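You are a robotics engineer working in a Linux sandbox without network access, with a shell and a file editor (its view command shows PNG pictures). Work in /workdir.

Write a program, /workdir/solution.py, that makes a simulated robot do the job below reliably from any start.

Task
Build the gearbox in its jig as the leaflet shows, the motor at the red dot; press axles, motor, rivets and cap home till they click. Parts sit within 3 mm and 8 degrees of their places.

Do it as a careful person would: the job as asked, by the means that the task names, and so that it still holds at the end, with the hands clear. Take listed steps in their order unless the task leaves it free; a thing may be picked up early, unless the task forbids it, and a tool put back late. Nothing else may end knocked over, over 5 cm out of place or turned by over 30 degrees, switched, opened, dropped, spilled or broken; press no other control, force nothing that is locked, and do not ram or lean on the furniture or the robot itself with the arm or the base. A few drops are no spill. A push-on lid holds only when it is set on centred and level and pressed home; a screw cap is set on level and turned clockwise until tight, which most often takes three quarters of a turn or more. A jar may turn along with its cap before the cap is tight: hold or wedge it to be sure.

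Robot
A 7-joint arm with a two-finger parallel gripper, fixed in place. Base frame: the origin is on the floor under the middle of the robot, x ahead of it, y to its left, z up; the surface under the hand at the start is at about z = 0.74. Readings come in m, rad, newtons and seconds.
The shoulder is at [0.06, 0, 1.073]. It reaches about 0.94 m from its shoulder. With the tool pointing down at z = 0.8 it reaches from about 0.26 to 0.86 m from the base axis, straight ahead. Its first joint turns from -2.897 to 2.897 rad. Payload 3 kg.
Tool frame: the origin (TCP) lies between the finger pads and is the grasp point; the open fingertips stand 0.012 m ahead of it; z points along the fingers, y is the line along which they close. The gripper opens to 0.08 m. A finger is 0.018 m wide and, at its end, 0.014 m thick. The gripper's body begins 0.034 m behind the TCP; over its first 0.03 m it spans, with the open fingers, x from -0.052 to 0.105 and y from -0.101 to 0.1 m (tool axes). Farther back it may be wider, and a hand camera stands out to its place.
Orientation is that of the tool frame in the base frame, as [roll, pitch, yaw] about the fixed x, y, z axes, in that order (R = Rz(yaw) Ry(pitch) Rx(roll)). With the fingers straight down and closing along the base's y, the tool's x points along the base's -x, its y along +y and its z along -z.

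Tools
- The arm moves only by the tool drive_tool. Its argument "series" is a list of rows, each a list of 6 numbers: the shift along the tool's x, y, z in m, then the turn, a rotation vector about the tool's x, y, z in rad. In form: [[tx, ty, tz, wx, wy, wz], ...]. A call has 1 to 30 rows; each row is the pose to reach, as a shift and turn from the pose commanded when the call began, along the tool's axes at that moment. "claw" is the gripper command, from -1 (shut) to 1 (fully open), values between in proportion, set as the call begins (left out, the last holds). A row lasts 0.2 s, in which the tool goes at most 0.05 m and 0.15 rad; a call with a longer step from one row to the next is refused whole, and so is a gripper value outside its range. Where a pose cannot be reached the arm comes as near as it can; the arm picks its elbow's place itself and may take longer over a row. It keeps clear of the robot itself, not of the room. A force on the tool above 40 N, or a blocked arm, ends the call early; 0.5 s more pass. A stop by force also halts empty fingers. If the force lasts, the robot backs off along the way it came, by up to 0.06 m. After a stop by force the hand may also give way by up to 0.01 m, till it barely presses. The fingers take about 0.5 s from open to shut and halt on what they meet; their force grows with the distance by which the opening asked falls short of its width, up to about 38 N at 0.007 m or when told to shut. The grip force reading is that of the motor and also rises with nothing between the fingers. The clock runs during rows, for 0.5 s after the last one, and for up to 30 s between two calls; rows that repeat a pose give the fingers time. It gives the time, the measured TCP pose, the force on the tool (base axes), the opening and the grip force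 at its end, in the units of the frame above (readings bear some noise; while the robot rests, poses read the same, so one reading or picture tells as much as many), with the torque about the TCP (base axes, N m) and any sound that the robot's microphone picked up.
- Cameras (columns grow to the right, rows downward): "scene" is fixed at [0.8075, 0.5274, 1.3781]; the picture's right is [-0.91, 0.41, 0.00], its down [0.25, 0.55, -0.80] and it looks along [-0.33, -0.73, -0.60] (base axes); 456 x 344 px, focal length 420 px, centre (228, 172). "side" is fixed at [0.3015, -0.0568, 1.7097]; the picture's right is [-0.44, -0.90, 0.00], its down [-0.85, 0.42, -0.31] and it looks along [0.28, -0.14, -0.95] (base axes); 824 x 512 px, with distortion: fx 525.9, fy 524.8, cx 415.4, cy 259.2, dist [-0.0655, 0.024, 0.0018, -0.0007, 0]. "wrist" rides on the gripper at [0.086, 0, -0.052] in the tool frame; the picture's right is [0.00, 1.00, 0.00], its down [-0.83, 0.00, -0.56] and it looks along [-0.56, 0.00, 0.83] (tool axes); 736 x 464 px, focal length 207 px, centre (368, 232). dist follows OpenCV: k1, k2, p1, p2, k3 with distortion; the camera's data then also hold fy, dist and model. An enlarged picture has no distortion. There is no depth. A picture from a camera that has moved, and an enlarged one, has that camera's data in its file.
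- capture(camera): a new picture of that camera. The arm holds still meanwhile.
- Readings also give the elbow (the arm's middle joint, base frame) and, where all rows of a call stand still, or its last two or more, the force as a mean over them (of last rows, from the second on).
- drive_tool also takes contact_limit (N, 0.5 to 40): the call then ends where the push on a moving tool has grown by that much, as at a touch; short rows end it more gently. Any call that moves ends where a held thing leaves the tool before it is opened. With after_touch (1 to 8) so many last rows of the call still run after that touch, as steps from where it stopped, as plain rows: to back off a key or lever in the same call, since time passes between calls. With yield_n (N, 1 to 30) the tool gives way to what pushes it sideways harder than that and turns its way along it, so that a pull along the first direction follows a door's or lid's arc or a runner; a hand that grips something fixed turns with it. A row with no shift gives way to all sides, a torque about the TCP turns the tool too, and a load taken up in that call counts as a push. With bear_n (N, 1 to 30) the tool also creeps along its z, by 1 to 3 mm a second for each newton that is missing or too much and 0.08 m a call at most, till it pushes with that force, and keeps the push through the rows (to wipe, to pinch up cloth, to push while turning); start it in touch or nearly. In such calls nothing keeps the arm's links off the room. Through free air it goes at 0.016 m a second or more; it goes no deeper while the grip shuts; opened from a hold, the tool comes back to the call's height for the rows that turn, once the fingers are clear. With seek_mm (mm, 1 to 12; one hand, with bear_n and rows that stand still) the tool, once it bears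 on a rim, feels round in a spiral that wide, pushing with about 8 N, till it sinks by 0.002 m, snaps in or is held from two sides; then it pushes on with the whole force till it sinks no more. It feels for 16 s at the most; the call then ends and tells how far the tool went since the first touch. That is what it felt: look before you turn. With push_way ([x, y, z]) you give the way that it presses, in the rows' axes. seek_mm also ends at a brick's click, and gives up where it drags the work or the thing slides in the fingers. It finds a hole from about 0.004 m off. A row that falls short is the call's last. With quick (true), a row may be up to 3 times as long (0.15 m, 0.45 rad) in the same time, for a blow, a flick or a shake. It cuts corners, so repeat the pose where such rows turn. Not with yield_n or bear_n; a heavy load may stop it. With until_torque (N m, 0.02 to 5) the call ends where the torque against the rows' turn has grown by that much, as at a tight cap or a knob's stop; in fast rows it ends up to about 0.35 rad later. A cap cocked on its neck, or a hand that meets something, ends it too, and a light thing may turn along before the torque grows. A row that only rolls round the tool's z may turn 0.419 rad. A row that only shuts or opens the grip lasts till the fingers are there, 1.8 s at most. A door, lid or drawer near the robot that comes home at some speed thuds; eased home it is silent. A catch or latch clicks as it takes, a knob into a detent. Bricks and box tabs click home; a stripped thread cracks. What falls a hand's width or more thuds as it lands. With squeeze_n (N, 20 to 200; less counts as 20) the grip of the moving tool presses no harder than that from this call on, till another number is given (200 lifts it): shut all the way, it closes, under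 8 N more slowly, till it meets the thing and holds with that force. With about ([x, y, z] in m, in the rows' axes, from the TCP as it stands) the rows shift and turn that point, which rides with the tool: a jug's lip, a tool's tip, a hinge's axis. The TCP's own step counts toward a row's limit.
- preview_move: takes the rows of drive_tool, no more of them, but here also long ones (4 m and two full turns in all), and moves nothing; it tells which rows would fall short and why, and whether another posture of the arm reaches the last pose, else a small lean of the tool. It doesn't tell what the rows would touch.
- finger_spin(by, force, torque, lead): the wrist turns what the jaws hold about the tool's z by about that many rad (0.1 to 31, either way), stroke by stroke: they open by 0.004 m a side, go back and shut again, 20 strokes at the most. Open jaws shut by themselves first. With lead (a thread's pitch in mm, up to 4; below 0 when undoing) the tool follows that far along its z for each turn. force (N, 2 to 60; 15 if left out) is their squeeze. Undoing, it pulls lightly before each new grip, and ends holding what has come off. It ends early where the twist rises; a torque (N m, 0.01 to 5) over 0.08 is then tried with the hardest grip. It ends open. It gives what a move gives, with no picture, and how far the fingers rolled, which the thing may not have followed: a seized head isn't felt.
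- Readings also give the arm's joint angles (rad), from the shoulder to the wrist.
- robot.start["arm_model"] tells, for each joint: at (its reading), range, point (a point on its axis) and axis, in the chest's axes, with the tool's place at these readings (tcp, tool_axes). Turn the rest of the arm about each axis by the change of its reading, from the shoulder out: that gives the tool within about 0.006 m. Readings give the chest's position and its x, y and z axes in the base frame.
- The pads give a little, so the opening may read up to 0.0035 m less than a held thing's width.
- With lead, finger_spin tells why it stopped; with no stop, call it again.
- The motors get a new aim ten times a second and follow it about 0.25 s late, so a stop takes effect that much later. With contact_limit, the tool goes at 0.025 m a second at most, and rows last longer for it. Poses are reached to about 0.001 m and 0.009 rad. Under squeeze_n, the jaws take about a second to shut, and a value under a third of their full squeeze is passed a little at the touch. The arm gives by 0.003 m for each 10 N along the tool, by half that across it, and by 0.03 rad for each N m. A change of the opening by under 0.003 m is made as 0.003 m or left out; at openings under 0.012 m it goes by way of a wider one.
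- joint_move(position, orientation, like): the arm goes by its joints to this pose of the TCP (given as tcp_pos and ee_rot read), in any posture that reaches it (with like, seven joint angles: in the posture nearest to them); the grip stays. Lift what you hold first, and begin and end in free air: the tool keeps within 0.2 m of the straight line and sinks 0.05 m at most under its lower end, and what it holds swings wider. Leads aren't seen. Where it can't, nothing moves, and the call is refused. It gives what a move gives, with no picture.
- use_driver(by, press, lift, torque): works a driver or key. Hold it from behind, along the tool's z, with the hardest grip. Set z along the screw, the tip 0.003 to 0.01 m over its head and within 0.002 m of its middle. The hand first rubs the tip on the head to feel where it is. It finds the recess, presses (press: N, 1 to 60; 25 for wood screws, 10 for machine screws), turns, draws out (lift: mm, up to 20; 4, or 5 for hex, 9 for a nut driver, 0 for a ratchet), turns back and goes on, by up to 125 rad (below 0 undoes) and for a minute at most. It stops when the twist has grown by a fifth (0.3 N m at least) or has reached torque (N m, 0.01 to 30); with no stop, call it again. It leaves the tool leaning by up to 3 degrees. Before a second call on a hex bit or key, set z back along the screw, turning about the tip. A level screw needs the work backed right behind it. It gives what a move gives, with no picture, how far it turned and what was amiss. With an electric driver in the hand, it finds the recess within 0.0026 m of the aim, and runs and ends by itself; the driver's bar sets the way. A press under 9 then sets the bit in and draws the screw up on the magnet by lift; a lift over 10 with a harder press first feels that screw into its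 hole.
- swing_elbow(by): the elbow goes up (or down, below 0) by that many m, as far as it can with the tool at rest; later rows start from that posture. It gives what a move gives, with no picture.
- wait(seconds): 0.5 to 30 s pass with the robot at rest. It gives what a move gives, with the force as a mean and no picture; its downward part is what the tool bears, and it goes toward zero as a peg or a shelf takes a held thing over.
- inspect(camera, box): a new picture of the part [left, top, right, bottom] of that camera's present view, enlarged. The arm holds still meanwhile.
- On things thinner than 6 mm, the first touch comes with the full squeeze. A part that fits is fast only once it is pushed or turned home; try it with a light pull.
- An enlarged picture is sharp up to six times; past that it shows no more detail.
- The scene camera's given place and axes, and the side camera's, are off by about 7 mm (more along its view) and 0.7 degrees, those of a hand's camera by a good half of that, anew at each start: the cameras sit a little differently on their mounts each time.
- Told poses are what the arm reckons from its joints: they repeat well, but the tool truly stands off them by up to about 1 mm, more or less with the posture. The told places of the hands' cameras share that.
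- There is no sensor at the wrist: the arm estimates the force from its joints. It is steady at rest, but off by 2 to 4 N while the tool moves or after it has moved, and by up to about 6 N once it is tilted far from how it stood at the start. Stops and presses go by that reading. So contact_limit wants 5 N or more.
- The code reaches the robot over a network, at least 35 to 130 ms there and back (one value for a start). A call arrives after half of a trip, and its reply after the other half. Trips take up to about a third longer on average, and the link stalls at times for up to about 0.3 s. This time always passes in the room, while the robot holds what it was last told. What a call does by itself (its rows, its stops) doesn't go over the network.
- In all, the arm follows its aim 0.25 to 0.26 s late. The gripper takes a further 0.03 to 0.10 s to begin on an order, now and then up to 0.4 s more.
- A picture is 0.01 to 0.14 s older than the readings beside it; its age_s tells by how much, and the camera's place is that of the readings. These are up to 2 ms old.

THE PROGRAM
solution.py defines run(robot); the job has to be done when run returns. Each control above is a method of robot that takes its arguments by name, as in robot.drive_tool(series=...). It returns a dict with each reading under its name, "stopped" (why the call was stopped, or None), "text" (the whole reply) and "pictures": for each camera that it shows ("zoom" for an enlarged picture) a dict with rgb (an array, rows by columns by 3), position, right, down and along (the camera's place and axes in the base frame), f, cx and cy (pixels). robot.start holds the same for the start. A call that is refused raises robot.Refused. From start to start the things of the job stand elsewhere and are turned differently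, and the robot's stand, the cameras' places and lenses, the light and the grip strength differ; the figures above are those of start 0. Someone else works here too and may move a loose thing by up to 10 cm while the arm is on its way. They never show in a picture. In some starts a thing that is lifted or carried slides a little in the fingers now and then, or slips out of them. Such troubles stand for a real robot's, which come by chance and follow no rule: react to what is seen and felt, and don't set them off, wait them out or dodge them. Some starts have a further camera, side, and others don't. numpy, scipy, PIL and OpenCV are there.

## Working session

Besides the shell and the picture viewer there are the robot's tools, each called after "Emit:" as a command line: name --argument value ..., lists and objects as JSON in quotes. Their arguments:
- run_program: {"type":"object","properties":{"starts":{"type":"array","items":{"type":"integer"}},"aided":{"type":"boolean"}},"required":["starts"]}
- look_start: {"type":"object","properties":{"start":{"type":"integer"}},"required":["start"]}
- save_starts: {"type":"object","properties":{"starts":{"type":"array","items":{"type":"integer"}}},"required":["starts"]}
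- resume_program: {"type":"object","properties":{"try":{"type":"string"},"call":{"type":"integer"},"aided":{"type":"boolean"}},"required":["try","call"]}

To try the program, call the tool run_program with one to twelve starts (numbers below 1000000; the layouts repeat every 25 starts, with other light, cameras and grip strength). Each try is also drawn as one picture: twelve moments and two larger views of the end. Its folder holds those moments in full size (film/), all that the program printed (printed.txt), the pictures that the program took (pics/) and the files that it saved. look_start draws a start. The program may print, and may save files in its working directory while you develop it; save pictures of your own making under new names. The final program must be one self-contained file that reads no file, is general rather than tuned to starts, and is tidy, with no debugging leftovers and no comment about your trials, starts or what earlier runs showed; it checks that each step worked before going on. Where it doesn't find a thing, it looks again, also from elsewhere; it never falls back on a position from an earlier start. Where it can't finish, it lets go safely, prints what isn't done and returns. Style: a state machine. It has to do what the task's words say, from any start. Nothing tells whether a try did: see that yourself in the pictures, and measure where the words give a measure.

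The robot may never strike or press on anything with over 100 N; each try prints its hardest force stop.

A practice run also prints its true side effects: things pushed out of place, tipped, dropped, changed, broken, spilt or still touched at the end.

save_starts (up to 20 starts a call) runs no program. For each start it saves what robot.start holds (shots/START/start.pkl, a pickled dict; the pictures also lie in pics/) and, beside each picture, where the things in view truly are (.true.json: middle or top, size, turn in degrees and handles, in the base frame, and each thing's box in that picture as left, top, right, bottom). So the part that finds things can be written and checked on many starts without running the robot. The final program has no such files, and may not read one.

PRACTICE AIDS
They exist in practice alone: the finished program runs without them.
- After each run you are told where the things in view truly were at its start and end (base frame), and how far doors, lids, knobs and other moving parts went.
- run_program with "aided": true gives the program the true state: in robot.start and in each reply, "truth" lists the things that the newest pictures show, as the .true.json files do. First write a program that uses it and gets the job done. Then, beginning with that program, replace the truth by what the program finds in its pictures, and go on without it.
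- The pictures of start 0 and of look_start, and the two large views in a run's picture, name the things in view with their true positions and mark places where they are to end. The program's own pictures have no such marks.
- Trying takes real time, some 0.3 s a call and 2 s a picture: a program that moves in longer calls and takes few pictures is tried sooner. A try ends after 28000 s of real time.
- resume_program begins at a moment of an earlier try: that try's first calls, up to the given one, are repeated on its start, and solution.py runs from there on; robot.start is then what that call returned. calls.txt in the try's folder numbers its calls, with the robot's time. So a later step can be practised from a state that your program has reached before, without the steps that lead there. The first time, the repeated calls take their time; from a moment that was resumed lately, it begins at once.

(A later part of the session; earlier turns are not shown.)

```bash
cd /workdir && cat src/j_job.py
```

```text
# ---------------------------------------------------------------- the job

class State(Enum):
    SURVEY = auto()
    SEARCH = auto()
    CHOOSE = auto()
    VERIFY = auto()
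    LOCATE = auto()
    PLAN = auto()
    PICK = auto()
    RAKE = auto()
    CARRY = auto()
    ALIGN = auto()
    INSERT = auto()
    PRESS = auto()
    WITHDRAW = auto()
    RELEASE = auto()
    CHECK = auto()
    FINISH = auto()
    DONE = auto()


STATIONS = ((-280, -400), (-280, -250), (-280, -100), (-100, -100), (80, -100), (80, -250), (-100, -250),
            (80, -400), (-100, -400))
# Where a part that has met a rim is tried next, in mm toward the camera and across.
RETRIES = ((0, 0), (0, 0), (0.8, 0), (-0.8, 0), (0, 0.8), (0, -0.8), (1.6, 0), (-1.6, 0),
           (1, 1.2), (-1, -1.2), (1, -1.2), (-1, 1.2))
SURE = 0.5              # a part that scores less from afar may be something else
MOST_LOOKS = 24         # for one step of the leaflet
MOST_SEARCHES = 6


class Job:
    """The state machine. Each state is the method of its name and returns the state that follows."""

    def __init__(self, robot):
        self.robot = robot
        self.arm = Arm(robot)
        self.eyes = Eyes(robot, self.arm)
        self.bench = None
        self.first_views = []   # of the whole field
        self.views = []         # the latest such
        self.doubted = []       # kinds and places at which a part was not found or could not be taken
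        self.mislaid = set()    # the kinds of which a part has been dropped or has gone from its place
        self.suspects = []      # the steps of the axles of which one was heard to pop out of its snap
        self.step = None
        self.part = None        # the part that is being worked on
        self.aside = False      # whether that part is only in the way
        self.raked = None       # the part that the plate is to draw out of a corner
        self.guided = False     # whether it stands in its guide, short of its seat
        self.move = None
        self.held = None        # the part's pose in the tool while it is held
        self.grip = 0.0         # the opening on it
        self.shift = np.zeros(3)    # of this try from where the goal was measured
        self.error = np.eye(4)  # what makes told poses true at the goal
        self.begin_step(STEPS[0])

    def run(self):
        state = State.SURVEY
        while state is not State.DONE:
            state = self.enter(state)

    def enter(self, state):
        return getattr(self, state.name.lower())()

    def begin_step(self, step):
        self.step = step
        self.tries = Counter()
        self.looked_from = []
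        self.arm.clicked = False

    # ------------------------------------------------------------ moving and looking

    def travel(self, T, gap=None, again=True):
        """Goes up, over and down to a pose by the shortest way that has room. Tells whether it arrived."""
        arm, bench = self.arm, self.bench
        if arm.contorted:
            self.straighten()
        relief = bench.overview(self.part if self.held is not None else None)
        load = [BODY, finger_points(0, max(arm.gap, gap or 0) / MM)]
        if self.held is not None:
            load.append(apply(self.held, self.part.kind.shape.corners))
        load = np.vstack(load)

        def routes():
            if self.held is not None:
                yield [*relief.skim(np.array(arm.path([T], 0.015)), load, bench.floor), T]
            elif min(arm.aim[2, 3], T[2, 3]) > bench.floor + 0.065:
                yield [T]
            for hubs, height in itertools.product(((), (0,), (1,), (0, 1)), (0.09, 0.13, 0.2, 0.28)):
                ends = [moved(P, EZ * max(0.0, bench.floor + height - P[2, 3])) for P in (arm.aim, T)]
                middle = [pose(bench.free_spot() + EZ * height, ends[i][:3, :3]) for i in hubs]
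                yield [ends[0], *middle, ends[1], T]

        best = (np.inf,)
        for route in routes():
            poses = np.array(arm.path(route, 0.015))
            tight, wide = relief.room(carried(poses, load))
            risk = 8 * (wide < 8 * MM).sum() + 200 * (tight < 0).sum() + 200 * (arm.joints.solve(poses)[1] < 0.03).sum()
            best = min(best, (risk + len(poses), route), key=first)
            if risk == 0:
                break
        stopped = arm.move(*best[1], speed=0.04 if self.held is None else 0.025, rest=2, gap=gap)
        if self.held is not None and self.lost():
            return False
        if stopped and again:
            self.straighten()
            return self.travel(T, gap, False)
        if stopped:
            bench.failed.append(T)
        return not stopped

    def straighten(self):
        """Takes the arm back to its usual posture, high above the middle of the field."""
        arm, bench = self.arm, self.bench
        bearing = arm.joints.bearing(at(bench.board.pose, -100, -200))
        hub = (arm.joints.shoulder + 0.55 * direction(bearing)) * (1, 1, 0) + (bench.floor + 0.22) * EZ
        risen = nudged(arm.aim, np.r_[0, 0, max(bench.floor + 0.17 - arm.aim[2, 3], 0.03), arm.wrist_bend])
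        arm.move(risen, speed=0.02)
        arm.move(pose(hub, arm.aim[:3, :3]))
        arm.unwind(pose(hub, tool_axes(bearing)))

    def rise(self, height):
        return self.arm.move(moved(self.arm.aim, EZ * height), speed=0.012, rest=1)

    def photo(self, points, margin):
        return self.bench.clutter.mark(self.eyes.look(points, margin))

    def scan(self, board, round_):
        """Pictures of the whole field; each round takes them from other places."""
        dx, dy, yaw = ((0, 0, 0), (-60, 50, 25), (-30, -30, -25))[round_ % 3]
        R = tool_axes(heading(board) + (90 + yaw) * DEG)
        views = []
        for i, (x, y) in enumerate(STATIONS):
            place = at(board, x + dx, y + dy, 200) - R[:, 0] * 0.087
            excess = distance(place[:2], self.arm.joints.shoulder[:2]) - 0.76
            T = pose(place - max(excess, 0.0) * direction(self.arm.joints.bearing(place)), R)
            if self.bench:
                self.travel(T if yaw else self.first_views[i].tool)
            else:
                self.arm.move(T, rest=2)
            views.append(self.eyes.look_down())
        return views

    def take_stock(self, views, levels):
        """Finds the loose parts and the clutter in pictures of the whole field. What is new in them counts most."""
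        bench, board = self.bench, self.bench.board.pose
        self.views = views
        bench.loose = [part for part in bench.loose if part.score > SURE]
        missing = bench.missing()
        for kind in filter(missing.get, (CASE, PLATE)):
            met, T = spot_slab(kind, views, board, bench.things())
            if met > 0.35:
                bench.loose.append(Thing(kind, T))
        if len(bench.fixtures) < 3:
            bench.fixtures += [Thing(REST, flat_pose(*part.pose[:2, 3], bench.floor, heading(part.pose)))
                               for part in bench.loose if part.kind is PLATE]
        stale = [view is not old and distance(view.eye, old.eye) < 25 * MM and view.unchanged(old, bench.floor + 8 * MM)
                 for view, old in zip(views, self.first_views)]
        for least, kinds in ((80, (OUTPUT, GEAR, ROLLER)), (36, (CAP, *SLEEVES, MOTOR)), (26, (RIVET, AXLE))):
            bench.clutter = Clutter(views, board, bench.things(), least)
            for kind in filter(missing.get, kinds):
                for view, same in zip(views, stale):
                    bench.clutter.mark(view).weight *= 1 - 0.75 * same * (kind in self.mislaid)
                doubted = [place for other, place in self.doubted if other is kind]
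                parts = find_parts(kind, missing[kind], views, board, bench.things(), levels, doubted)
                parts = [part for part in parts if bench.carries(part, 10 * MM)]
                bench.loose += parts[:missing[kind]]
                bench.spares[kind] = parts[missing[kind]:][:3]
        bench.clutter = Clutter(views, board, bench.things(), 16)

    def measure(self):
        """Looks at the part from two sides and corrects its pose. Tells whether it is there."""
        bench, part = self.bench, self.part
        views = []
        for T in sorted(bench.look_poses(part, self.eyes, self.looked_from), key=lambda T: distance(T, self.arm.aim)):
            self.travel(T)
            views.append(self.photo(part.middle, 1.3 * part.kind.radius + 0.01))
        if not views:
            return False
        if bench.built and bench.on_jig(part):
            error, _ = bench.register(views, bench.jig)
            for view in views:
                view.pose = error @ view.pose
        if part.kind.length:
            solids = [thing.solid for thing in bench.things(part)]
            T, _ = fit_pose(views, part.kind, part.pose, (5, 5, 3, 1, 1, 4), (4, 2.5, 1.5), solids)
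            T, score = fit_pose(views, part.kind, T, (2, 2, 2, 3, 3, 2), (1.5, 1, 0.6, 0.4, 0.25), solids)
        else:
            score, T = identify(part.kind, part.middle, views, bench.things(part), bench.floor, part.pose)
        found = Thing(part.kind, T, score)
        if score < self.least_score(found) or not bench.carries(found, 4 * MM, part):
            self.looked_from += [view.eye for view in views]
            return False
        part.pose, part.score = moved(T, EZ * max(bench.floor - np.vstack(found.blocks)[:, 2].min(), 0.0)), 1.0
        return True

    def least_score(self, found):
        """How well the part must match to be believed: less where it is known to be, more where edges mimic it."""
        if found.kind is AXLE and self.bench.clutter.near(found.middle):
            return 0.65
        if self.part.score == 1 and distance(found.middle, self.part.middle) < 4 * MM:
            return 0.33
        return (0.42 if found.kind.glint else 0.5) - 0.03 * max(self.tries["search"] - 3, 0)

    def give_up_place(self):
        """Forgets where the part was thought to be. Tells whether the latest search has another place for it."""
        bench, part = self.bench, self.part
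        self.doubted.append((part.kind, part.middle))
        bench.loose.remove(part)
        if not bench.spares.get(part.kind):
            return False
        bench.loose.append(bench.spares[part.kind].pop(0))
        bench.clutter = Clutter(self.views, bench.board.pose, bench.things(), 16)
        return True

    def close_up(self, fixture, points):
        """A close picture of some points on the jig or the board; also measures the error of told poses there."""
        views = [self.photo(np.vstack(fixture.blocks), 3 * MM), self.photo(points, 8 * MM)]
        self.error, _ = self.bench.register(views, fixture)
        return views[1]

    def find_in_hand(self, view):
        """Measures how the part sits between the fingers; it may have slid down in them, or swung about them."""
        kind, T, axes = self.part.kind, view.tool @ self.held, frame_along(-EZ, view.tool[:3, 0])
        found = fit_pose([view], kind, T, (0.4, 0.3, 1.5, 0.5, 1, 0.5), (1.2, 0.8, 0.5, 0.35, 0.25, 0.15), axes=axes)
        pads, loose = pose(at(view.tool, z=6)), (0.6, 0.3, 1.5, 0.7, 4, 0.7)
        swings = (0, 8, -8, 16, -16, 24, -24, 32, -32) if found[1] < 0.7 else (0,)
        starts = [moved(pads @ pose(R=rot(axes[:, 1] * swing * DEG)) @ inv(pads) @ T, -EZ * depth * MM)
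                  for swing in swings for depth in (0, 2.5, 5, 8)]
        plain = replace(kind, toothed=None, pitch=0)
        rough = sorted((fit_pose([view], plain, start, loose, (1.2, 0.8, 0.5), axes=axes) for start in starts), key=second)
        slid = max((fit_pose([view], kind, start, loose, (0.6, 0.35, 0.25, 0.15), axes=axes) for start, _ in rough[-3:]), key=second)
        T, met = slid if slid[1] > found[1] + 0.08 else found
        if met > 0.3:
            self.held = inv(view.tool) @ T

    def in_hand(self):
        """The present hold, as the only way to take the part."""
        self.part.pose = self.arm.aim @ self.held
        return [[Grasp(0.0, self.arm.aim, self.part.pose, self.move.width)]]

    def lower(self, tool, enough):
        """Lowers the tool to a pose, or to so far above it, easing the part past a rim. Tells whether it got there."""
        arm = self.arm
        for _ in range(4):
            arm.creep(tool, 7, 1.2 * MM)
            short = arm.pose[2, 3] - tool[2, 3]
            if short < enough:
                return True
            if self.lost() or arm.press(9, min(short, 2.5 * MM)) < min(short - 0.7 * MM, 1.5 * MM):
                break
        return False

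    def set_down(self):
        """Lowers what is held onto a free spot till it touches, and lets go."""
        arm = self.arm
        spot = pose(self.bench.free_spot(self.part), tool_axes(yaw_and_lean(arm.aim)[0]))
        self.travel(moved(spot, 0.07 * EZ))
        arm.creep(moved(arm.aim, EZ * (spot[2, 3] + 13 * MM - arm.aim[2, 3])), 7, 1.5 * MM)
        arm.grip(self.grip + OPENING * MM)
        self.held = None
        self.rise(50 * MM)

    def offset_from_seat(self):
        """The part's distance from its seat sideways and upward (mm), and its turn from it (degrees)."""
        kind, seat = self.part.kind, self.bench.seat(self.step)
        shift = (self.part.middle - at(seat, z=kind.height / 2)) / MM
        turn = min(angle_between(T[:3, 2], self.part.pose[:3, 2]) if kind.round else
                   np.linalg.norm(rotvec(inv(T) @ self.part.pose)) for T in alike_poses(kind, seat, 1))
        return math.hypot(*shift[:2]), shift[2], turn / DEG

    def judge(self):
        """Decides from the part's measured pose what it needs next."""
        self.guided = False
        if self.aside or self.part.kind is not self.step.kind:
            return State.PLAN
        across, above, turn = self.offset_from_seat()
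        if across > 2.5 or turn > 10 or above > self.step.entry - 0.5:
            return State.PLAN
        if above < -4 and self.part.kind in SLEEVES:
            self.bench.undo(next(step for step in STEPS if step.kind is GEAR and step.seat[0] == self.step.seat[0]))
            return State.CHOOSE
        fast = self.arm.clicked or not self.step.clicks or self.tries["press"] >= 2
        if fast and above < (2.0 if self.arm.clicked else 1.3) and turn < 5:
            self.part.pose = self.bench.seat(self.step)
            self.bench.loose.remove(self.part)
            self.bench.built[self.step] = self.part
            if self.suspects[:1] == [self.step]:
                self.suspects = [] if self.arm.clicked else self.suspects[1:]
            return State.CHOOSE
        self.guided = self.tries["home"] < 2 * self.tries["seat"] + 2
        return State.PLAN

    def lost(self):
        return self.arm.gap < max(self.arm.asked + 0.6 * MM, self.grip - 3 * MM)

    # ------------------------------------------------------------ the states

    def survey(self):
        """Finds the bench and how the camera sits on the hand, then every part."""
        arm, eyes = self.arm, self.eyes
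< truncated lines 305-312 >
...                       for view in views), key=first)
            if score > 1.1:
                break
        else:
            return State.FINISH
        views = self.scan(rough, self.tries["survey"])
        fingers = []
        for gap in (0.016, 0.07):
            arm.move(pose(at(rough, -150, -330, 90), arm.aim[:3, :3]), gap=gap, rest=3)
            fingers.append(eyes.look_at_fingers())
        eyes.fit_place(fingers)
        for view in views:
            eyes.correct(view)
        _, rough = spot_board(views, rough, (-260, 260), (-200, 200), 3, 2)
        board = Thing(BOARD, fit_pose(views, BOARD, rough, (5, 5, 3, 0.01, 0.01, 2), (4, 2.5, 1.5))[0])
        met = eyes.fit_turn(views, [board], (2, 1.2, 0.8, 0.5))
        eyes.balance(views, board)
        jig_met, T = spot_slab(JIG, views, board.pose, [board])
        if min(met, jig_met) < 0.45:
            self.tries["survey"] += 1
            return State.SURVEY if self.tries["survey"] < 3 else State.FINISH
        jig = Thing(JIG, T)
        eyes.fit_place(fingers)
        eyes.fit_turn(views, [board, jig], (1, 0.6, 0.4, 0.3))
        self.bench = Bench(arm.joints, board, jig)
        self.bench.loose = [Thing(AXLE, board.pose @ pose(np.r_[place, HOLDERS[AXLE][1]] * MM)) for place in AXLE_CUPS]
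        self.first_views = views
        self.take_stock(views, (5, 11, 17, 25))
        return State.CHOOSE

    def search(self):
        """Looks over the whole field again."""
        self.tries["search"] += 1
        if self.tries["search"] > MOST_SEARCHES:
            return State.FINISH
        self.take_stock(self.scan(self.bench.board.pose, self.tries["search"] - 1), (2, 7, 12, 18, 25, 33, 41, 50))
        return State.CHOOSE

    def choose(self):
        """Takes the next part of the leaflet in turn, after whatever else lies on the jig.

        Before the case and before the plate it makes sure of every part, so that none is an unknown obstacle.
        Before the plate it also fetches what lies in a corner, as the plate may be needed to rake that out.
        """
        bench = self.bench
        if self.suspects and self.suspects[0] in bench.built:
            bench.undo(self.suspects[0])
        step = next((step for step in STEPS if step not in bench.built), None)
        if step is None:
            return State.FINISH
        if step is not self.step:
            self.begin_step(step)
        stocktaking = step.kind in (CASE, PLATE)
        unsure = [part for part in bench.loose if part.score < SURE and stocktaking]
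        in_the_way = [part for part in bench.loose if part.kind is not step.kind and bench.on_jig(part)
                      and not (bench.built and self.tries[part] >= 2)]
        parts = [part for part in bench.loose if part.kind is step.kind]
        if step.kind is PLATE:
            in_the_way += [part for part in bench.loose if part.kind is not PLATE and self.tries[part] < 3 and bench.cornered(part)]
        self.aside, self.raked = bool(in_the_way), None
        if unsure:
            self.part = min(unsure, key=lambda part: distance(part.middle, self.arm.aim[:3, 3]))
            return State.VERIFY
        if stocktaking and bench.missing() and self.tries["search"] < 2:
            return State.SEARCH
        if in_the_way:
            self.part = min(in_the_way, key=lambda part: self.tries[part] - part.middle[2])
        elif parts:
            self.part = min(parts, key=lambda part: self.tries[part] + distance(part.middle, bench.seat(step)[:3, 3]))
        return State.LOCATE if in_the_way or parts else State.SEARCH

    def verify(self):
        """Looks closely at what may or may not be a part."""
        if not self.measure():
            self.give_up_place()
        return State.CHOOSE

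    def locate(self):
        """Measures the part's pose before it is taken."""
        self.tries["look"] += 1
        if self.tries["look"] > MOST_LOOKS:
            return State.FINISH
        if self.tries[self.part] < 4 and self.measure():
            return self.judge()
        if self.part.score > SURE:
            self.mislaid.add(self.part.kind)
        return State.CHOOSE if self.give_up_place() else State.SEARCH

    def plan(self):
        """Chooses a grasp and where to bring the part with it."""
        bench = self.bench
        self.part = part = self.raked or self.part
        self.move = self.guided and bench.plan_push(part, self.step) or \
            bench.plan(part, None if self.aside else self.step, self.tries)
        self.raked = part if self.move and self.move.goal.name == "rake" else None
        if self.raked:
            self.tries[part] += 0.5
            self.part, self.aside = bench.loose_plate(), True
        if self.move:
            return State.PICK
        self.tries[part] += 1
        near = [other for other in bench.loose if other is not part and self.tries[other] < self.tries[part]
                and distance(other.middle, part.middle) < other.kind.radius + part.kind.radius + 0.03]
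        if not near:
            return State.CHOOSE
        self.part, self.aside = min(near, key=lambda other: distance(other.middle, part.middle)), True
        return State.LOCATE

    def pick(self):
        """Checks the part's place from just above it, goes down gently and takes it."""
        arm, part, move = self.arm, self.part, self.move
        kind = part.kind
        clear = max(25 * MM, apply(move.part, kind.shape.corners)[:, 2].max() + 25 * MM - move.tool[2, 3])
        if not self.travel(moved(move.tool, EZ * clear), (move.width + OPENING) * MM):
            self.tries[part] += 1
            return State.LOCATE
        view = self.photo(apply(move.part, kind.shape.corners), 5 * MM)
        T, met = fit_pose([view], kind, move.part, (1.2, 1.2, 0.4, 0.3, 0.3, 1), (2, 1.2, 0.8, 0.5, 0.35, 0.25),
                          [thing.solid for thing in self.bench.things(part)])
        if met < 0.3 or distance(T[:3, 3], move.part[:3, 3]) > 5.5 * MM:
            self.tries[part] += 1
            return State.LOCATE
        tool = T @ inv(move.part) @ move.tool
        arm.move(moved(tool, EZ * (clear - 10 * MM)), speed=0.01)
        if arm.creep(tool, step=2 * MM) and arm.pose[2, 3] - tool[2, 3] > 1.5 * MM:
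            self.rise(clear)
            self.tries[part] += 1
            self.bench.failed.append(tool)
            return State.LOCATE
        if lies_thin(kind, T):
            arm.press(6, 2.5 * MM)
        arm.clicked = arm.popped = False
        by_its_point = kind is RIVET and abs(tool[:3, 1] @ T[:3, 2]) > 0.8
        arm.grip((move.width - 2) * MM * by_its_point)
        self.bench.spares.clear()
        self.held = moved(inv(tool) @ T, (inv(arm.pose) @ tool)[:3, 3] * (1, 0, 1))
        self.grip = arm.gap
        if self.lost() or not move.rough and abs(arm.gap / MM - move.width + 0.7) > 2.5:
            self.tries[part] += 1
            self.held = None
            arm.grip((move.width + OPENING) * MM)
            self.rise(clear)
            return State.LOCATE
        self.tries[move.goal.name] += 1
        self.tries["insert"] = 0
        self.error = np.eye(4)
        if move.goal.name == "home":
            move.spot = moved(arm.aim @ self.held, EZ * (move.spot[2, 3] - T[2, 3]))
            return State.INSERT
        self.rise(35 * MM)
        return State.CARRY

    def rake(self):
        """Draws a part out of its corner with the plate, which then goes back to where it lay."""
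        arm, move = self.arm, self.move
        arm.creep(moved(arm.aim, (move.end - move.spot)[:3, 3]), 10, 3 * MM)
        way = unit((move.end - move.spot)[:3, 3])
        gone = (self.error @ arm.pose @ self.held - move.spot)[:3, 3] @ way
        self.raked.pose = moved(self.raked.pose, way * max(gone - 20 * MM, 0.0))
        arm.creep(moved(arm.aim, (EZ - way) * 8 * MM), 10, 3 * MM)
        self.rise(40 * MM)
        home = moved(move.part, 0.5 * MM * EZ)
        self.move = replace(move, goal=Goal("aside", home, 0.0, home[None], np.zeros(1)), spot=home, end=None)
        self.error = np.eye(4)
        return State.CARRY

    def above_goal(self, height):
        """The tool's pose with the part so far above where it begins to be guided."""
        goal, spot = self.move.goal, self.move.spot
        top = max(goal.seat[2, 3] + goal.entry - spot[2, 3], 0.0) if goal.entry else 0.0
        return inv(self.error) @ moved(spot, EZ * (top + height)) @ inv(self.held)

    def dropped(self):
        self.held = None
        self.mislaid.add(self.part.kind)
        self.bench.loose.remove(self.part)
        self.rise(30 * MM)
        return State.SEARCH

    def carry(self):
        """Brings the part above its goal."""
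        raking = self.move.goal.name == "rake"
        arrived = not self.lost() and self.travel(self.above_goal((35 if raking else 10) * MM))
        if self.lost():
            return self.dropped()
        if not arrived:
            return State.WITHDRAW
        return State.ALIGN if self.move.goal.entry or raking else State.INSERT

    def align(self):
        """Measures the part in the hand and the goal under it, and brings the one over the other."""
        arm, bench, part, goal = self.arm, self.bench, self.part, self.move.goal
        before = self.held
        part.pose = arm.pose @ before
        points = np.vstack([*part.blocks, moved(goal.seat, EZ * goal.entry)[:3, 3]])
        self.find_in_hand(self.close_up(bench.jig if goal.name == "seat" else bench.board, points))
        if np.linalg.norm(rotvec(self.held @ inv(before))) > 4 * DEG:
            self.tries["insert"] += 1
            move = self.tries["insert"] < len(RETRIES) and bench.plan_onward(part, self.in_hand(), goal)
            self.move = move or self.move
            return State.CARRY if move else State.WITHDRAW
        toward, across = RETRIES[self.tries["insert"]]
        self.shift = frame_along(-EZ, arm.aim[:3, 0]) @ (toward, across, 0) * MM
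        arm.move(moved(self.above_goal(3 * MM), self.shift), speed=0.004, rest=1)
        return State.INSERT

    def insert(self):
        """Lowers the part gently into its goal."""
        arm, move, goal = self.arm, self.move, self.move.goal
        tool = inv(self.error) @ move.spot @ inv(self.held)
        lift = move.spot[2, 3] - goal.seat[2, 3]
        clicks = goal.name in ("seat", "home") and self.step.clicks
        if not goal.entry:
            arm.creep(tool, 7, 1.2 * MM)
            return State.RAKE if goal.name == "rake" else State.RELEASE
        tool = moved(tool, self.shift * (goal.name != "home"))
        arrived = self.lower(tool, max(goal.entry - lift - 3 * MM if clicks else 0.0, 1.2 * MM))
        if self.lost():
            return self.dropped()
        if goal.name == "home" or arrived:
            upright = tilt_of(tool @ UPSIDE_DOWN) < 15 * DEG and lift < 0.5 * MM
            return State.PRESS if clicks and (upright or goal.name == "home") else State.RELEASE
        self.tries["insert"] += 1
        arm.move(moved(arm.aim, EZ * max(self.above_goal(4 * MM)[2, 3] - arm.aim[2, 3], 3 * MM)), speed=0.004, rest=2)
        return State.ALIGN if self.tries["insert"] < len(RETRIES) else State.WITHDRAW

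    def press(self):
        """Presses the held part home till it clicks; gently, an axle that is down already, or the fingers slide on it."""
        self.tries["press"] += 1
        short = self.arm.pose[2, 3] - (inv(self.error) @ self.move.spot @ inv(self.held))[2, 3]
        if self.part.kind is AXLE and self.move.goal.name == "home" and short < 0.7 * MM:
            self.arm.press(18, 1.2 * MM)
        else:
            self.arm.press(32, short + 3 * MM)
        return State.RELEASE

    def withdraw(self):
        """Takes a part that will not go in to a free spot, to begin with it anew."""
        self.tries["withdraw"] += 1
        self.rise(20 * MM)
        ways = self.in_hand()
        self.move = self.bench.plan_onward(self.part, ways, self.bench.aside_goal(self.part))
        self.error = np.eye(4)
        return State.CARRY if self.move and self.tries["withdraw"] < MOST_LOOKS else State.FINISH

    def release(self):
        """Opens a little, or more where something is wedged between the fingers, and backs off upward."""
        arm, bench, part, goal = self.arm, self.bench, self.part, self.move.goal
        part.pose = self.error @ arm.pose @ self.held
        arm.grip(self.move.width * MM + (OPENING - 2) * MM)
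        if arm.gap > arm.asked + 1.5 * MM:
            arm.grip(arm.gap + 4 * MM)
        self.held = None
        self.rise(max(25 * MM, np.vstack(part.blocks)[:, 2].max() + 25 * MM - arm.aim[2, 3]))
        if self.raked:
            self.part, self.raked, self.aside = self.raked, None, self.raked.kind is not self.step.kind
            return State.LOCATE
        if goal.name not in ("seat", "home"):
            if goal.entry:
                part.pose = moved(part.pose, goal.seat[:3, 3] - self.move.spot[:3, 3])
            return State.CHOOSE if self.aside else State.LOCATE
        return State.CHECK

    def check(self):
        """Looks whether the part sits where the leaflet shows it, and heeds a snap that was heard to come undone."""
        bench, part, step = self.bench, self.part, self.step
        kind, seat = part.kind, bench.seat(step)
        above = np.clip(self.offset_from_seat()[1], 0, step.entry) * MM
        view = self.close_up(bench.jig, np.vstack([apply(seat, kind.shape.corners), part.middle]))
        view.pose = self.error @ view.pose
        solids = [thing.solid for thing in bench.things(part)]
        spread = (0.6, 0.6, 1, 0.5, 0.5, 0.5) if kind.length else (0.2, 0.2, 1.5, 1, 1, 1)
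        T, met = max((fit_pose([view], kind, moved(seat, EZ * lift), spread, (1, 0.6, 0.4, 0.25), solids)
                      for lift in np.arange(0, above + 1.5 * MM, 2.5 * MM)), key=second)
        if met > 0.4:
            part.pose = T
        following = self.judge() if met > 0.6 else State.LOCATE
        if self.arm.popped and (step.clicks or not self.arm.clicked):
            axles = [other for other in bench.built if other.kind is AXLE and other is not step]
            if kind is PLATE:
                for axle in axles:
                    bench.undo(axle)
            else:
                self.suspects = sorted(axles, key=lambda axle: abs(axle.seat[0] - step.seat[0]))[:3]
            following = State.CHOOSE
        self.arm.popped = False
        return following

    def finish(self):
        """Takes the hand clear and tells what is not done."""
        left = [step.kind.name for step in STEPS if not self.bench or step not in self.bench.built]
        if self.held is not None:
            self.set_down()
        if self.bench:
            self.travel(pose(self.bench.free_spot() + 0.22 * EZ, tool_axes(yaw_and_lean(self.arm.aim)[0])))
        print("Not built in: " + ", ".join(left) if left else "The gearbox is built.")
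        return State.DONE


def run(robot):
    Job(robot).run()
```

```bash
cd /workdir && cat src/i_bench.py
```

```text
# ---------------------------------------------------------------- the leaflet's steps and the bench

@dataclass(eq=False)
class Step:
    kind: Kind
    seat: tuple             # in mm from the middle of the case's underside
    entry: float            # the part is guided over so many mm above its seat
    lifts: tuple = (0,)     # the heights above its seat at which it may be let go
    clicks: bool = False


AXLE_TOP = 37
STEPS = [
    Step(CASE, (0, 0, 0), 6),
    *(Step(AXLE, (x, 0, 4), top - 4, clicks=True) for x, top in zip(AXLE_X, BOSS_TOPS)),
    *(Step(GEAR, (x, 0, top), AXLE_TOP - top, (30 - top, 31.5 - top)) for x, top in zip(AXLE_X[:3], BOSS_TOPS)),
    Step(OUTPUT, (AXLE_X[3], 0, BOSS_TOPS[3]), AXLE_TOP - BOSS_TOPS[3], (7.5, 9)),
    Step(MOTOR, (MOTOR_X, 0, 8.75), 9, (0, 2, 4, 5.5), clicks=True),
    *(Step(kind, (x, 0, top + 7.5), AXLE_TOP - top - 7.5, (23 - top, 24.5 - top)) for kind, x, top in zip(SLEEVES, AXLE_X, BOSS_TOPS)),
    Step(PLATE, (0, 0, 34), 21),
    *(Step(RIVET, (x, y, 28), 9, (0, 2, 4), clicks=True) for x, y in POSTS),
    Step(ROLLER, (AXLE_X[3], 0, 37), 18, (0, 3, 6)),
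    Step(CAP, (AXLE_X[3], 0, 49), 6, (0, 2), clicks=True)]

# What holds a part upright on the board: the places, the height of the part's underside, the guided depth.
HOLDERS = {AXLE: (AXLE_CUPS, 6, 11), RIVET: (RIVET_CUPS, 9, 9), MOTOR: ([MOTOR_RING], 10, 7)}
UPSIDE_DOWN = pose(R=DOWN)
RAKE = 70 * MM          # how far a part is drawn out of a corner
FAR = 0.79              # beyond this reach the hand has to lean


@dataclass(eq=False)
class Goal:
    """A place to bring a part to, with all the poses in which it may be let go there."""
    name: str
    seat: np.ndarray
    entry: float
    poses: np.ndarray
    costs: np.ndarray
    ends: np.ndarray = None     # for raking, where it is drawn to from each pose


def alike_poses(kind, T, count=24):
    """The poses that a part cannot be told apart in."""
    turns = list(spins(np.zeros(3), count if kind.round else 2 if kind is MOTOR else 1))
    flips = [np.eye(4), pose(EZ * kind.height * MM, rot(EX * math.pi))][:1 + kind.flips]
    return [T @ turn @ flip for flip in flips for turn in turns]


def guided_goal(name, kind, seat, entry, lifts, cost):
    rows = [(moved(T, EZ * lift * MM), cost + 0.2 * (lift - lifts[0])) for lift in lifts for T in alike_poses(kind, seat)]
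    return Goal(name, seat, entry * MM, *map(np.array, zip(*rows)))


class Bench:
    """What is known of where everything is."""

    def __init__(self, joints, board, jig):
        self.joints, self.board, self.jig = joints, board, jig
        self.fixtures = [board, jig]
        self.loose = []
        self.spares = {}        # for each kind, the next likeliest places of a part
        self.built = {}         # the part of each step that is done
        self.failed = []        # poses that the tool did not get to
        self.clutter = None

    @property
    def floor(self):
        return self.board.pose[2, 3]

    def things(self, but=None):
        return [thing for thing in [*self.fixtures, *self.built.values(), *self.loose] if thing is not but]

    def missing(self):
        """How many parts of each kind are nowhere to be seen."""
        return Counter(step.kind for step in STEPS if step not in self.built) - Counter(part.kind for part in self.loose)

    def carries(self, part, slack, but=None):
        """Whether the bench or a known thing lies close under a part."""
        corners = np.vstack(part.blocks)
        low, high = corners.min(0) - slack, corners.max(0) + slack
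        blocks = [block for thing in self.things(but) for block in thing.blocks]
        return low[2] < self.floor or any((block.max(0) > low).all() and (block.min(0) < high).all() for block in blocks)

    def seat(self, step):
        return self.jig.pose @ pose(np.add(step.seat, (0, 0, JIG_TOP)) * MM)

    def register(self, views, fixture):
        """What makes told poses true near the jig or the board, in the posture of these views."""
        whole = near = fixture.kind.shape
        if fixture is self.jig and self.built:
            near = Shape()
            for step in self.built:
                near.include(step.kind.shape, np.add(step.seat, (0, 0, JIG_TOP)), rims=not step.kind.toothed)
            whole = Shape().include(near).include(whole)
        solids = [part.solid for part in self.loose if distance(part.middle, fixture.middle) < 0.2]

        def error(x):
            return fixture.pose @ flat_pose(*x) @ inv(fixture.pose)

        x = np.zeros(4)
        for shape, spread, widths in ((whole, (1.5, 1.5, 0.5, 0.3), (2, 1.3, 0.8, 0.5)),
                                      (near, (0.4, 0.4, 0.1, 0.3), (0.5, 0.35, 0.25))):
            x, met = fit_edges(lambda x: [(v, shape, fixture.pose, solids, error(x) @ v.pose) for v in views],
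                               x, np.array(spread) * (MM, MM, MM, DEG), widths)
        return error(x) if met > 0.25 else np.eye(4), met

    def on_jig(self, part):
        return (np.abs(apply(inv(self.jig.pose), part.middle)[:2]) < np.array([76, 42]) * MM + min(part.kind.radius, 0.03) / 2).all()

    def undo(self, step):
        """Counts a step as not done, and with it those whose parts keep the hand from its part."""
        for later in STEPS[STEPS.index(step):]:
            on_its_axis = later.seat[:2] == step.seat[:2] and later.kind is not GEAR
            covers = later.seat[0] >= step.seat[0] if step.kind is GEAR else on_its_axis
            if (covers or later.kind is PLATE) and later in self.built:
                self.loose.append(self.built.pop(later))

    def relief(self, things, centre, half, cell, margins):
        origin = centre[:2] - half * MM
        points = grid(flat_pose(*origin, 0, 0), (0, 2 * half), (0, 2 * half), cell)
        heights = np.zeros(points.shape[:2], np.float32)
        for block in sorted((block for thing in things for block in thing.blocks), key=lambda b: b[:, 2].max()):
            fill_hull(heights, (block[:, :2] - origin) / (cell * MM), float(block[:, 2].max()))
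        return Relief(np.maximum(heights, self.clutter.at(points) + np.float32(self.floor)), origin, cell * MM, margins)

    def overview(self, but=None):
        return self.relief(self.things(but), at(self.board.pose, -100, -130), 640, 4, (6, 14))

    def site(self, centre, part, lying_there=True, reach=50):
        guards = [Thing(GUARD, axle.pose) for step, axle in self.built.items()
                  if step.kind is AXLE and distance(axle.middle[:2], centre[:2]) > 12 * MM]
        near = self.relief(self.things(part) + guards, centre, reach + part.kind.radius / MM, 0.5, (0.6, 1.5, 3))
        return Site(self.joints, near, self.overview(None if lying_there else part), self.failed)

    def free_spot(self, part=None):
        """An open place on the mat that the arm reaches with ease, away from where a part lies now."""
        relief = self.overview()
        heights = relief.maps[0]
        room = cv2.distanceTransform(np.uint8(heights < self.floor + MM), cv2.DIST_L2, 5) * relief.cell
        points = np.dstack([*np.meshgrid(*[o + np.arange(len(heights)) * relief.cell for o in relief.origin]), 0 * heights + self.floor])
        reach = np.linalg.norm((points - self.joints.shoulder)[..., :2], axis=2)
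        wanted = 0.085 + (part.kind.radius if part else 0) / 2
        score = np.minimum(room, wanted) - np.maximum(np.abs(reach - 0.52) - 0.06, 0)
        score -= 0.03 * np.linalg.norm(points - self.jig.pose[:3, 3], axis=2)
        return points[np.unravel_index(score.argmax(), score.shape)]

    def open_goal(self, name, part, turns, costs, lifts=(0.5,)):
        """Poses on a free spot, for some turns of the part."""
        spot, rows = self.free_spot(part), []
        for (R, cost), lift in itertools.product(zip(turns, costs), lifts):
            T = about_middle(part.kind, spot, R)
            rise = self.floor + lift * MM - apply(T, part.kind.shape.corners)[:, 2].min()
            rows.append((moved(T, EZ * rise), cost + 0.15 * lift))
        return Goal(name, pose(spot), 0.0, *map(np.array, zip(*rows)))

    def goals(self, part, step, used):
        """Where a part may go next, best first: its seat, or a place from which that is easier to reach."""
        kind, tilt = part.kind, tilt_of(part.pose)
        tilt = min(tilt, math.pi - tilt) if kind.flips else tilt
        if step:
            cost = 5.0 * (tilt > 25 * DEG and kind not in (RIVET, MOTOR) and used["upright"] + used["holder"] < 3)
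            yield guided_goal("seat", kind, self.seat(step), step.entry, step.lifts, cost)
        if kind in HOLDERS:
            yield from self.holder_goals(part, 3.0 + 3 * used["holder"])
        else:
            for share, cost in ((0, 3.0), (0.3, 3.5), (0.6, 5.0), (0.9, 7.0)):
                if not share or share * kind.tipping < tilt and not kind.length:
                    yield self.tilted_goal("upright", part, share * kind.tipping, cost + 3 * used["upright"])
        if not kind.length and kind is not GEAR and tilt > 40 * DEG:
            for angle, cost in ((90, 5.0), (105, 6.0)) if tilt > 140 * DEG else ((90, 9.0),):
                yield self.tilted_goal("lying", part, angle * DEG, cost + 4 * used["lying"])

    def holder_goals(self, part, cost):
        """The free holders of a part's kind that are nearest to the jig."""
        places, height, entry = HOLDERS[part.kind]
        seats = [self.board.pose @ pose(np.r_[place, height] * MM) for place in places]
        seats = [T for T in seats if all(distance(other.middle[:2], T[:2, 3]) > 0.012 + other.kind.radius / 2
                                         for other in self.loose if not other.kind.length)]
        for T in sorted(seats, key=lambda T: distance(T[:3, 3], self.jig.pose[:3, 3]))[:2]:
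            yield guided_goal("holder", replace(part.kind, flats=False), T, entry, (0, 2, 4), cost)

    def tilted_goal(self, name, part, tilt, cost):
        """A free spot, with the part tilted by an angle; a lying part is best left across the arm's reach."""
        outward = direction(self.joints.bearing(self.free_spot(part)))
        ends = [T[:3, :3] for T in alike_poses(part.kind, np.eye(4), 1)][::1 + (part.kind is MOTOR)]
        turns = [rot(EZ * angle * DEG) @ rot(EY * side * tilt) @ end
                 for angle in range(0, 360, 30 if tilt else 15) for side in (SIDES if tilt else (1,)) for end in ends]
        costs = [cost + 3 * abs(R[:, 2] @ outward) * (name == "lying") for R in turns]
        return self.open_goal(name, part, turns, costs, (0.5, 4, 12, 28) if tilt else (0.5, 3))

    def plan(self, part, step, used):
        """The next move for a part, or None where the hand has no room to take it."""
        site = self.site(part.middle, part)
        ways, best = [grasps for grasps in ways_to_take(part.kind, part.pose, site) if grasps], None
        for goal in self.goals(part, step, used) if ways else ():
            if not best or goal.costs.min() + min(grasps[0].cost for grasps in ways) < best.cost:
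                best = self.plan_onward(part, ways, goal, best)
        for slant in (0, 8, -8, 15, -15, 20, -20):
            if not best and slant == 8 and self.reach(part) > FAR - 0.05:
                best = self.plan_rake(part)
            if not best or best.cost > 16 and not slant:
                ways += rough_ways(part.kind, part.pose, site, slant)
                best = self.plan_onward(part, ways, self.aside_goal(part, 11.0 + 6 * used["aside"]), best)
        return best

    def reach(self, part):
        return distance(part.middle[:2], self.joints.shoulder[:2])

    def cornered(self, part):
        """Whether the hand may be unable to take a part where it lies."""
        return self.reach(part) > FAR or not any(ways_to_take(part.kind, part.pose, self.site(part.middle, part)))

    def loose_plate(self):
        return next((part for part in self.loose if part.kind is PLATE), None)

    def rake_goals(self, part, plate, end):
        """One end of the plate slopes down behind a part and draws it toward the robot; best the end with the big hole."""
        corners, inward = np.vstack(part.blocks), -direction(self.joints.bearing(part.middle))
        drawn = [thing for thing in self.loose if thing is plate or distance(thing.middle, part.middle) < 0.06]
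        before, after = (self.relief(things, part.middle, 220, 1, (2.5,))
                         for things in (self.things(part), [thing for thing in self.things() if thing not in drawn]))
        outline = np.array([(x, y, 0) for x in range(-68, 69, 4) for y in range(-27, 28, 6)]) * MM
        yaws = [yaw for yaw in np.arange(0, 360, 5) * DEG if direction(yaw) @ inward > 0.5]
        rows = []
        for yaw, slope, offset in itertools.product(yaws, (22, 28, 35, 42, 50), (0, -4, 4, -12, 12)):
            back = direction(yaw)
            foot = part.middle + back * (((corners - part.middle) @ back).min() - 4 * MM) + np.cross(EZ, back) * offset * MM
            foot[2] = corners[:, 2].min() + 1.5 * MM
            T = pose(foot, rot(EZ * yaw) @ rot(-EY * slope * DEG)) @ flat_pose(68 * MM, 0, 0, math.pi * (end > 0))
            for swerve in range(-30, 31, 10):
                way = direction(yaw + swerve * DEG)
                lead = np.ptp(corners[:, 2]) / math.tan(slope * DEG) / (way @ back)
                if before.room(apply(T, outline) - way * lead)[0] < 0:
                    continue
                steps = np.arange(-lead, RAKE, 4 * MM)
                swept = np.vstack([apply(T, outline), corners + way * (lead + 8 * MM) * 0.5 + 1.5 * MM * EZ])
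                drag = steps[np.argmin(np.r_[after.room(swept + steps[:, None, None] * way)[0] > 0, False]) - 1]
                if drag > 30 * MM and after.room(swept - way * lead)[0] > 0:
                    cost = 6 * (1 - way @ inward) + 4 * (1 - drag / RAKE) + ((slope - 44) / 12) ** 2 + abs(offset) / 8
                    rows.append((moved(T, -way * lead), cost + (2 + end) * (0.5 + (swerve / 30) ** 2), moved(T, way * drag)))
        rows.sort(key=second)
        return [Goal("rake", part.pose, 0.0, *map(np.array, zip(*rows[i:i + 200]))) for i in range(0, len(rows), 200)]

    def plan_rake(self, part):
        """How to take the plate, as long as it is loose, and draw a small part out of its corner with it."""
        plate, best = self.loose_plate(), None
        if not plate or part.kind.length:
            return None
        ways, site = list(ways_to_take(PLATE, plate.pose, self.site(plate.middle, plate))), self.site(part.middle, plate, False, 160)
        for end in SIDES:
            far_holds = [[grasp for grasp in way if end * (inv(grasp.part) @ grasp.tool)[0, 3] < -20 * MM] for way in ways]
            for goal in self.rake_goals(part, plate, end):
                best = cheapest_move(far_holds, goal, site, best)
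        return best

    def aside_goal(self, part, cost=0.0):
        """A free spot, with the part leaning as it does now."""
        turns = [rot(EZ * angle * DEG) @ part.pose[:3, :3] for angle in range(0, 360, 15)]
        return self.open_goal("aside", part, turns, [cost] * len(turns), (1.5, 10, 20, 35))

    def plan_onward(self, part, ways, goal, best=None):
        site = self.site(goal.seat[:3, 3], part, False, 50 if goal.ends is None else 160)
        return cheapest_move(ways, goal, site, best)

    def plan_push(self, part, step):
        """An upright grasp with which to bring home a part that is in its guide already."""
        seat = self.seat(step)
        up = EZ * max(part.middle[2] - at(seat, z=part.kind.height / 2)[2], 0.0)
        home = moved(part.pose, -up)
        grasps = [grasp for way in ways_to_take(part.kind, home, self.site(part.middle, part)) for grasp in way]
        best = min(grasps, key=lambda grasp: grasp.cost + 4 * tilt_of(grasp.tool @ UPSIDE_DOWN), default=None)
        return best and replace(best, tool=moved(best.tool, up), part=moved(best.part, up), spot=best.part,
                                goal=Goal("home", best.part, step.entry * MM, None, None))

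    def look_poses(self, part, eyes, avoid):
        """Two poses of the tool, turned alike, from which the camera sees a part well."""
        centre, scale = part.middle, 1.6 if part.kind.length else 1.0
        bearing = self.joints.bearing(centre)
        pairs, costs = [], []
        for yaw, lean, (x, z, cost) in itertools.product(np.arange(12) * 30 * DEG + bearing, (0, 15, 30), LOOKS):
            R = tool_axes(yaw, direction(bearing - math.pi / 2) * lean * DEG)
            pairs.append([pose(centre - R @ (x, 45 * side, z) * MM * scale, R) for side in SIDES])
            cost += 2 * abs(R[:, 1] @ part.pose[:3, 2]) * (part.kind is AXLE)
            costs.append(cost + sum(max(0.0, 1.2 - distance(eyes.camera(pairs[-1][0])[:3, 3], old) / 0.1) for old in avoid))
        pairs = np.array(pairs)
        costs = costs + Site(self.joints, None, self.overview(), self.failed).rate(pairs, finger_points(0, 80), aloft=True).mean(1)
        points = apply(part.pose, part.kind.shape.corners[::3]) * 0.8 + centre * 0.2
        others = [thing for thing in self.things(part) if distance(thing.middle, centre) < thing.kind.radius + 0.05]
        best = np.argsort(costs)[:40]
        for i in best:
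            for T in pairs[i]:
                eye = eyes.camera(T)[:3, 3]
                costs[i] += 2 * np.mean(sum(thing.hides(points, eye) for thing in others) > 0)
        i = min(best, key=lambda i: costs[i])
        return list(pairs[i]) if np.isfinite(costs[i]) else []


# Where a part may lie in the tool's x and z (mm) to be looked at, and what each choice costs.
LOOKS = ((45, 75, 0.1), (10, 80, 0.0), (-35, 85, 0.6), (-80, 110, 1.5))
```

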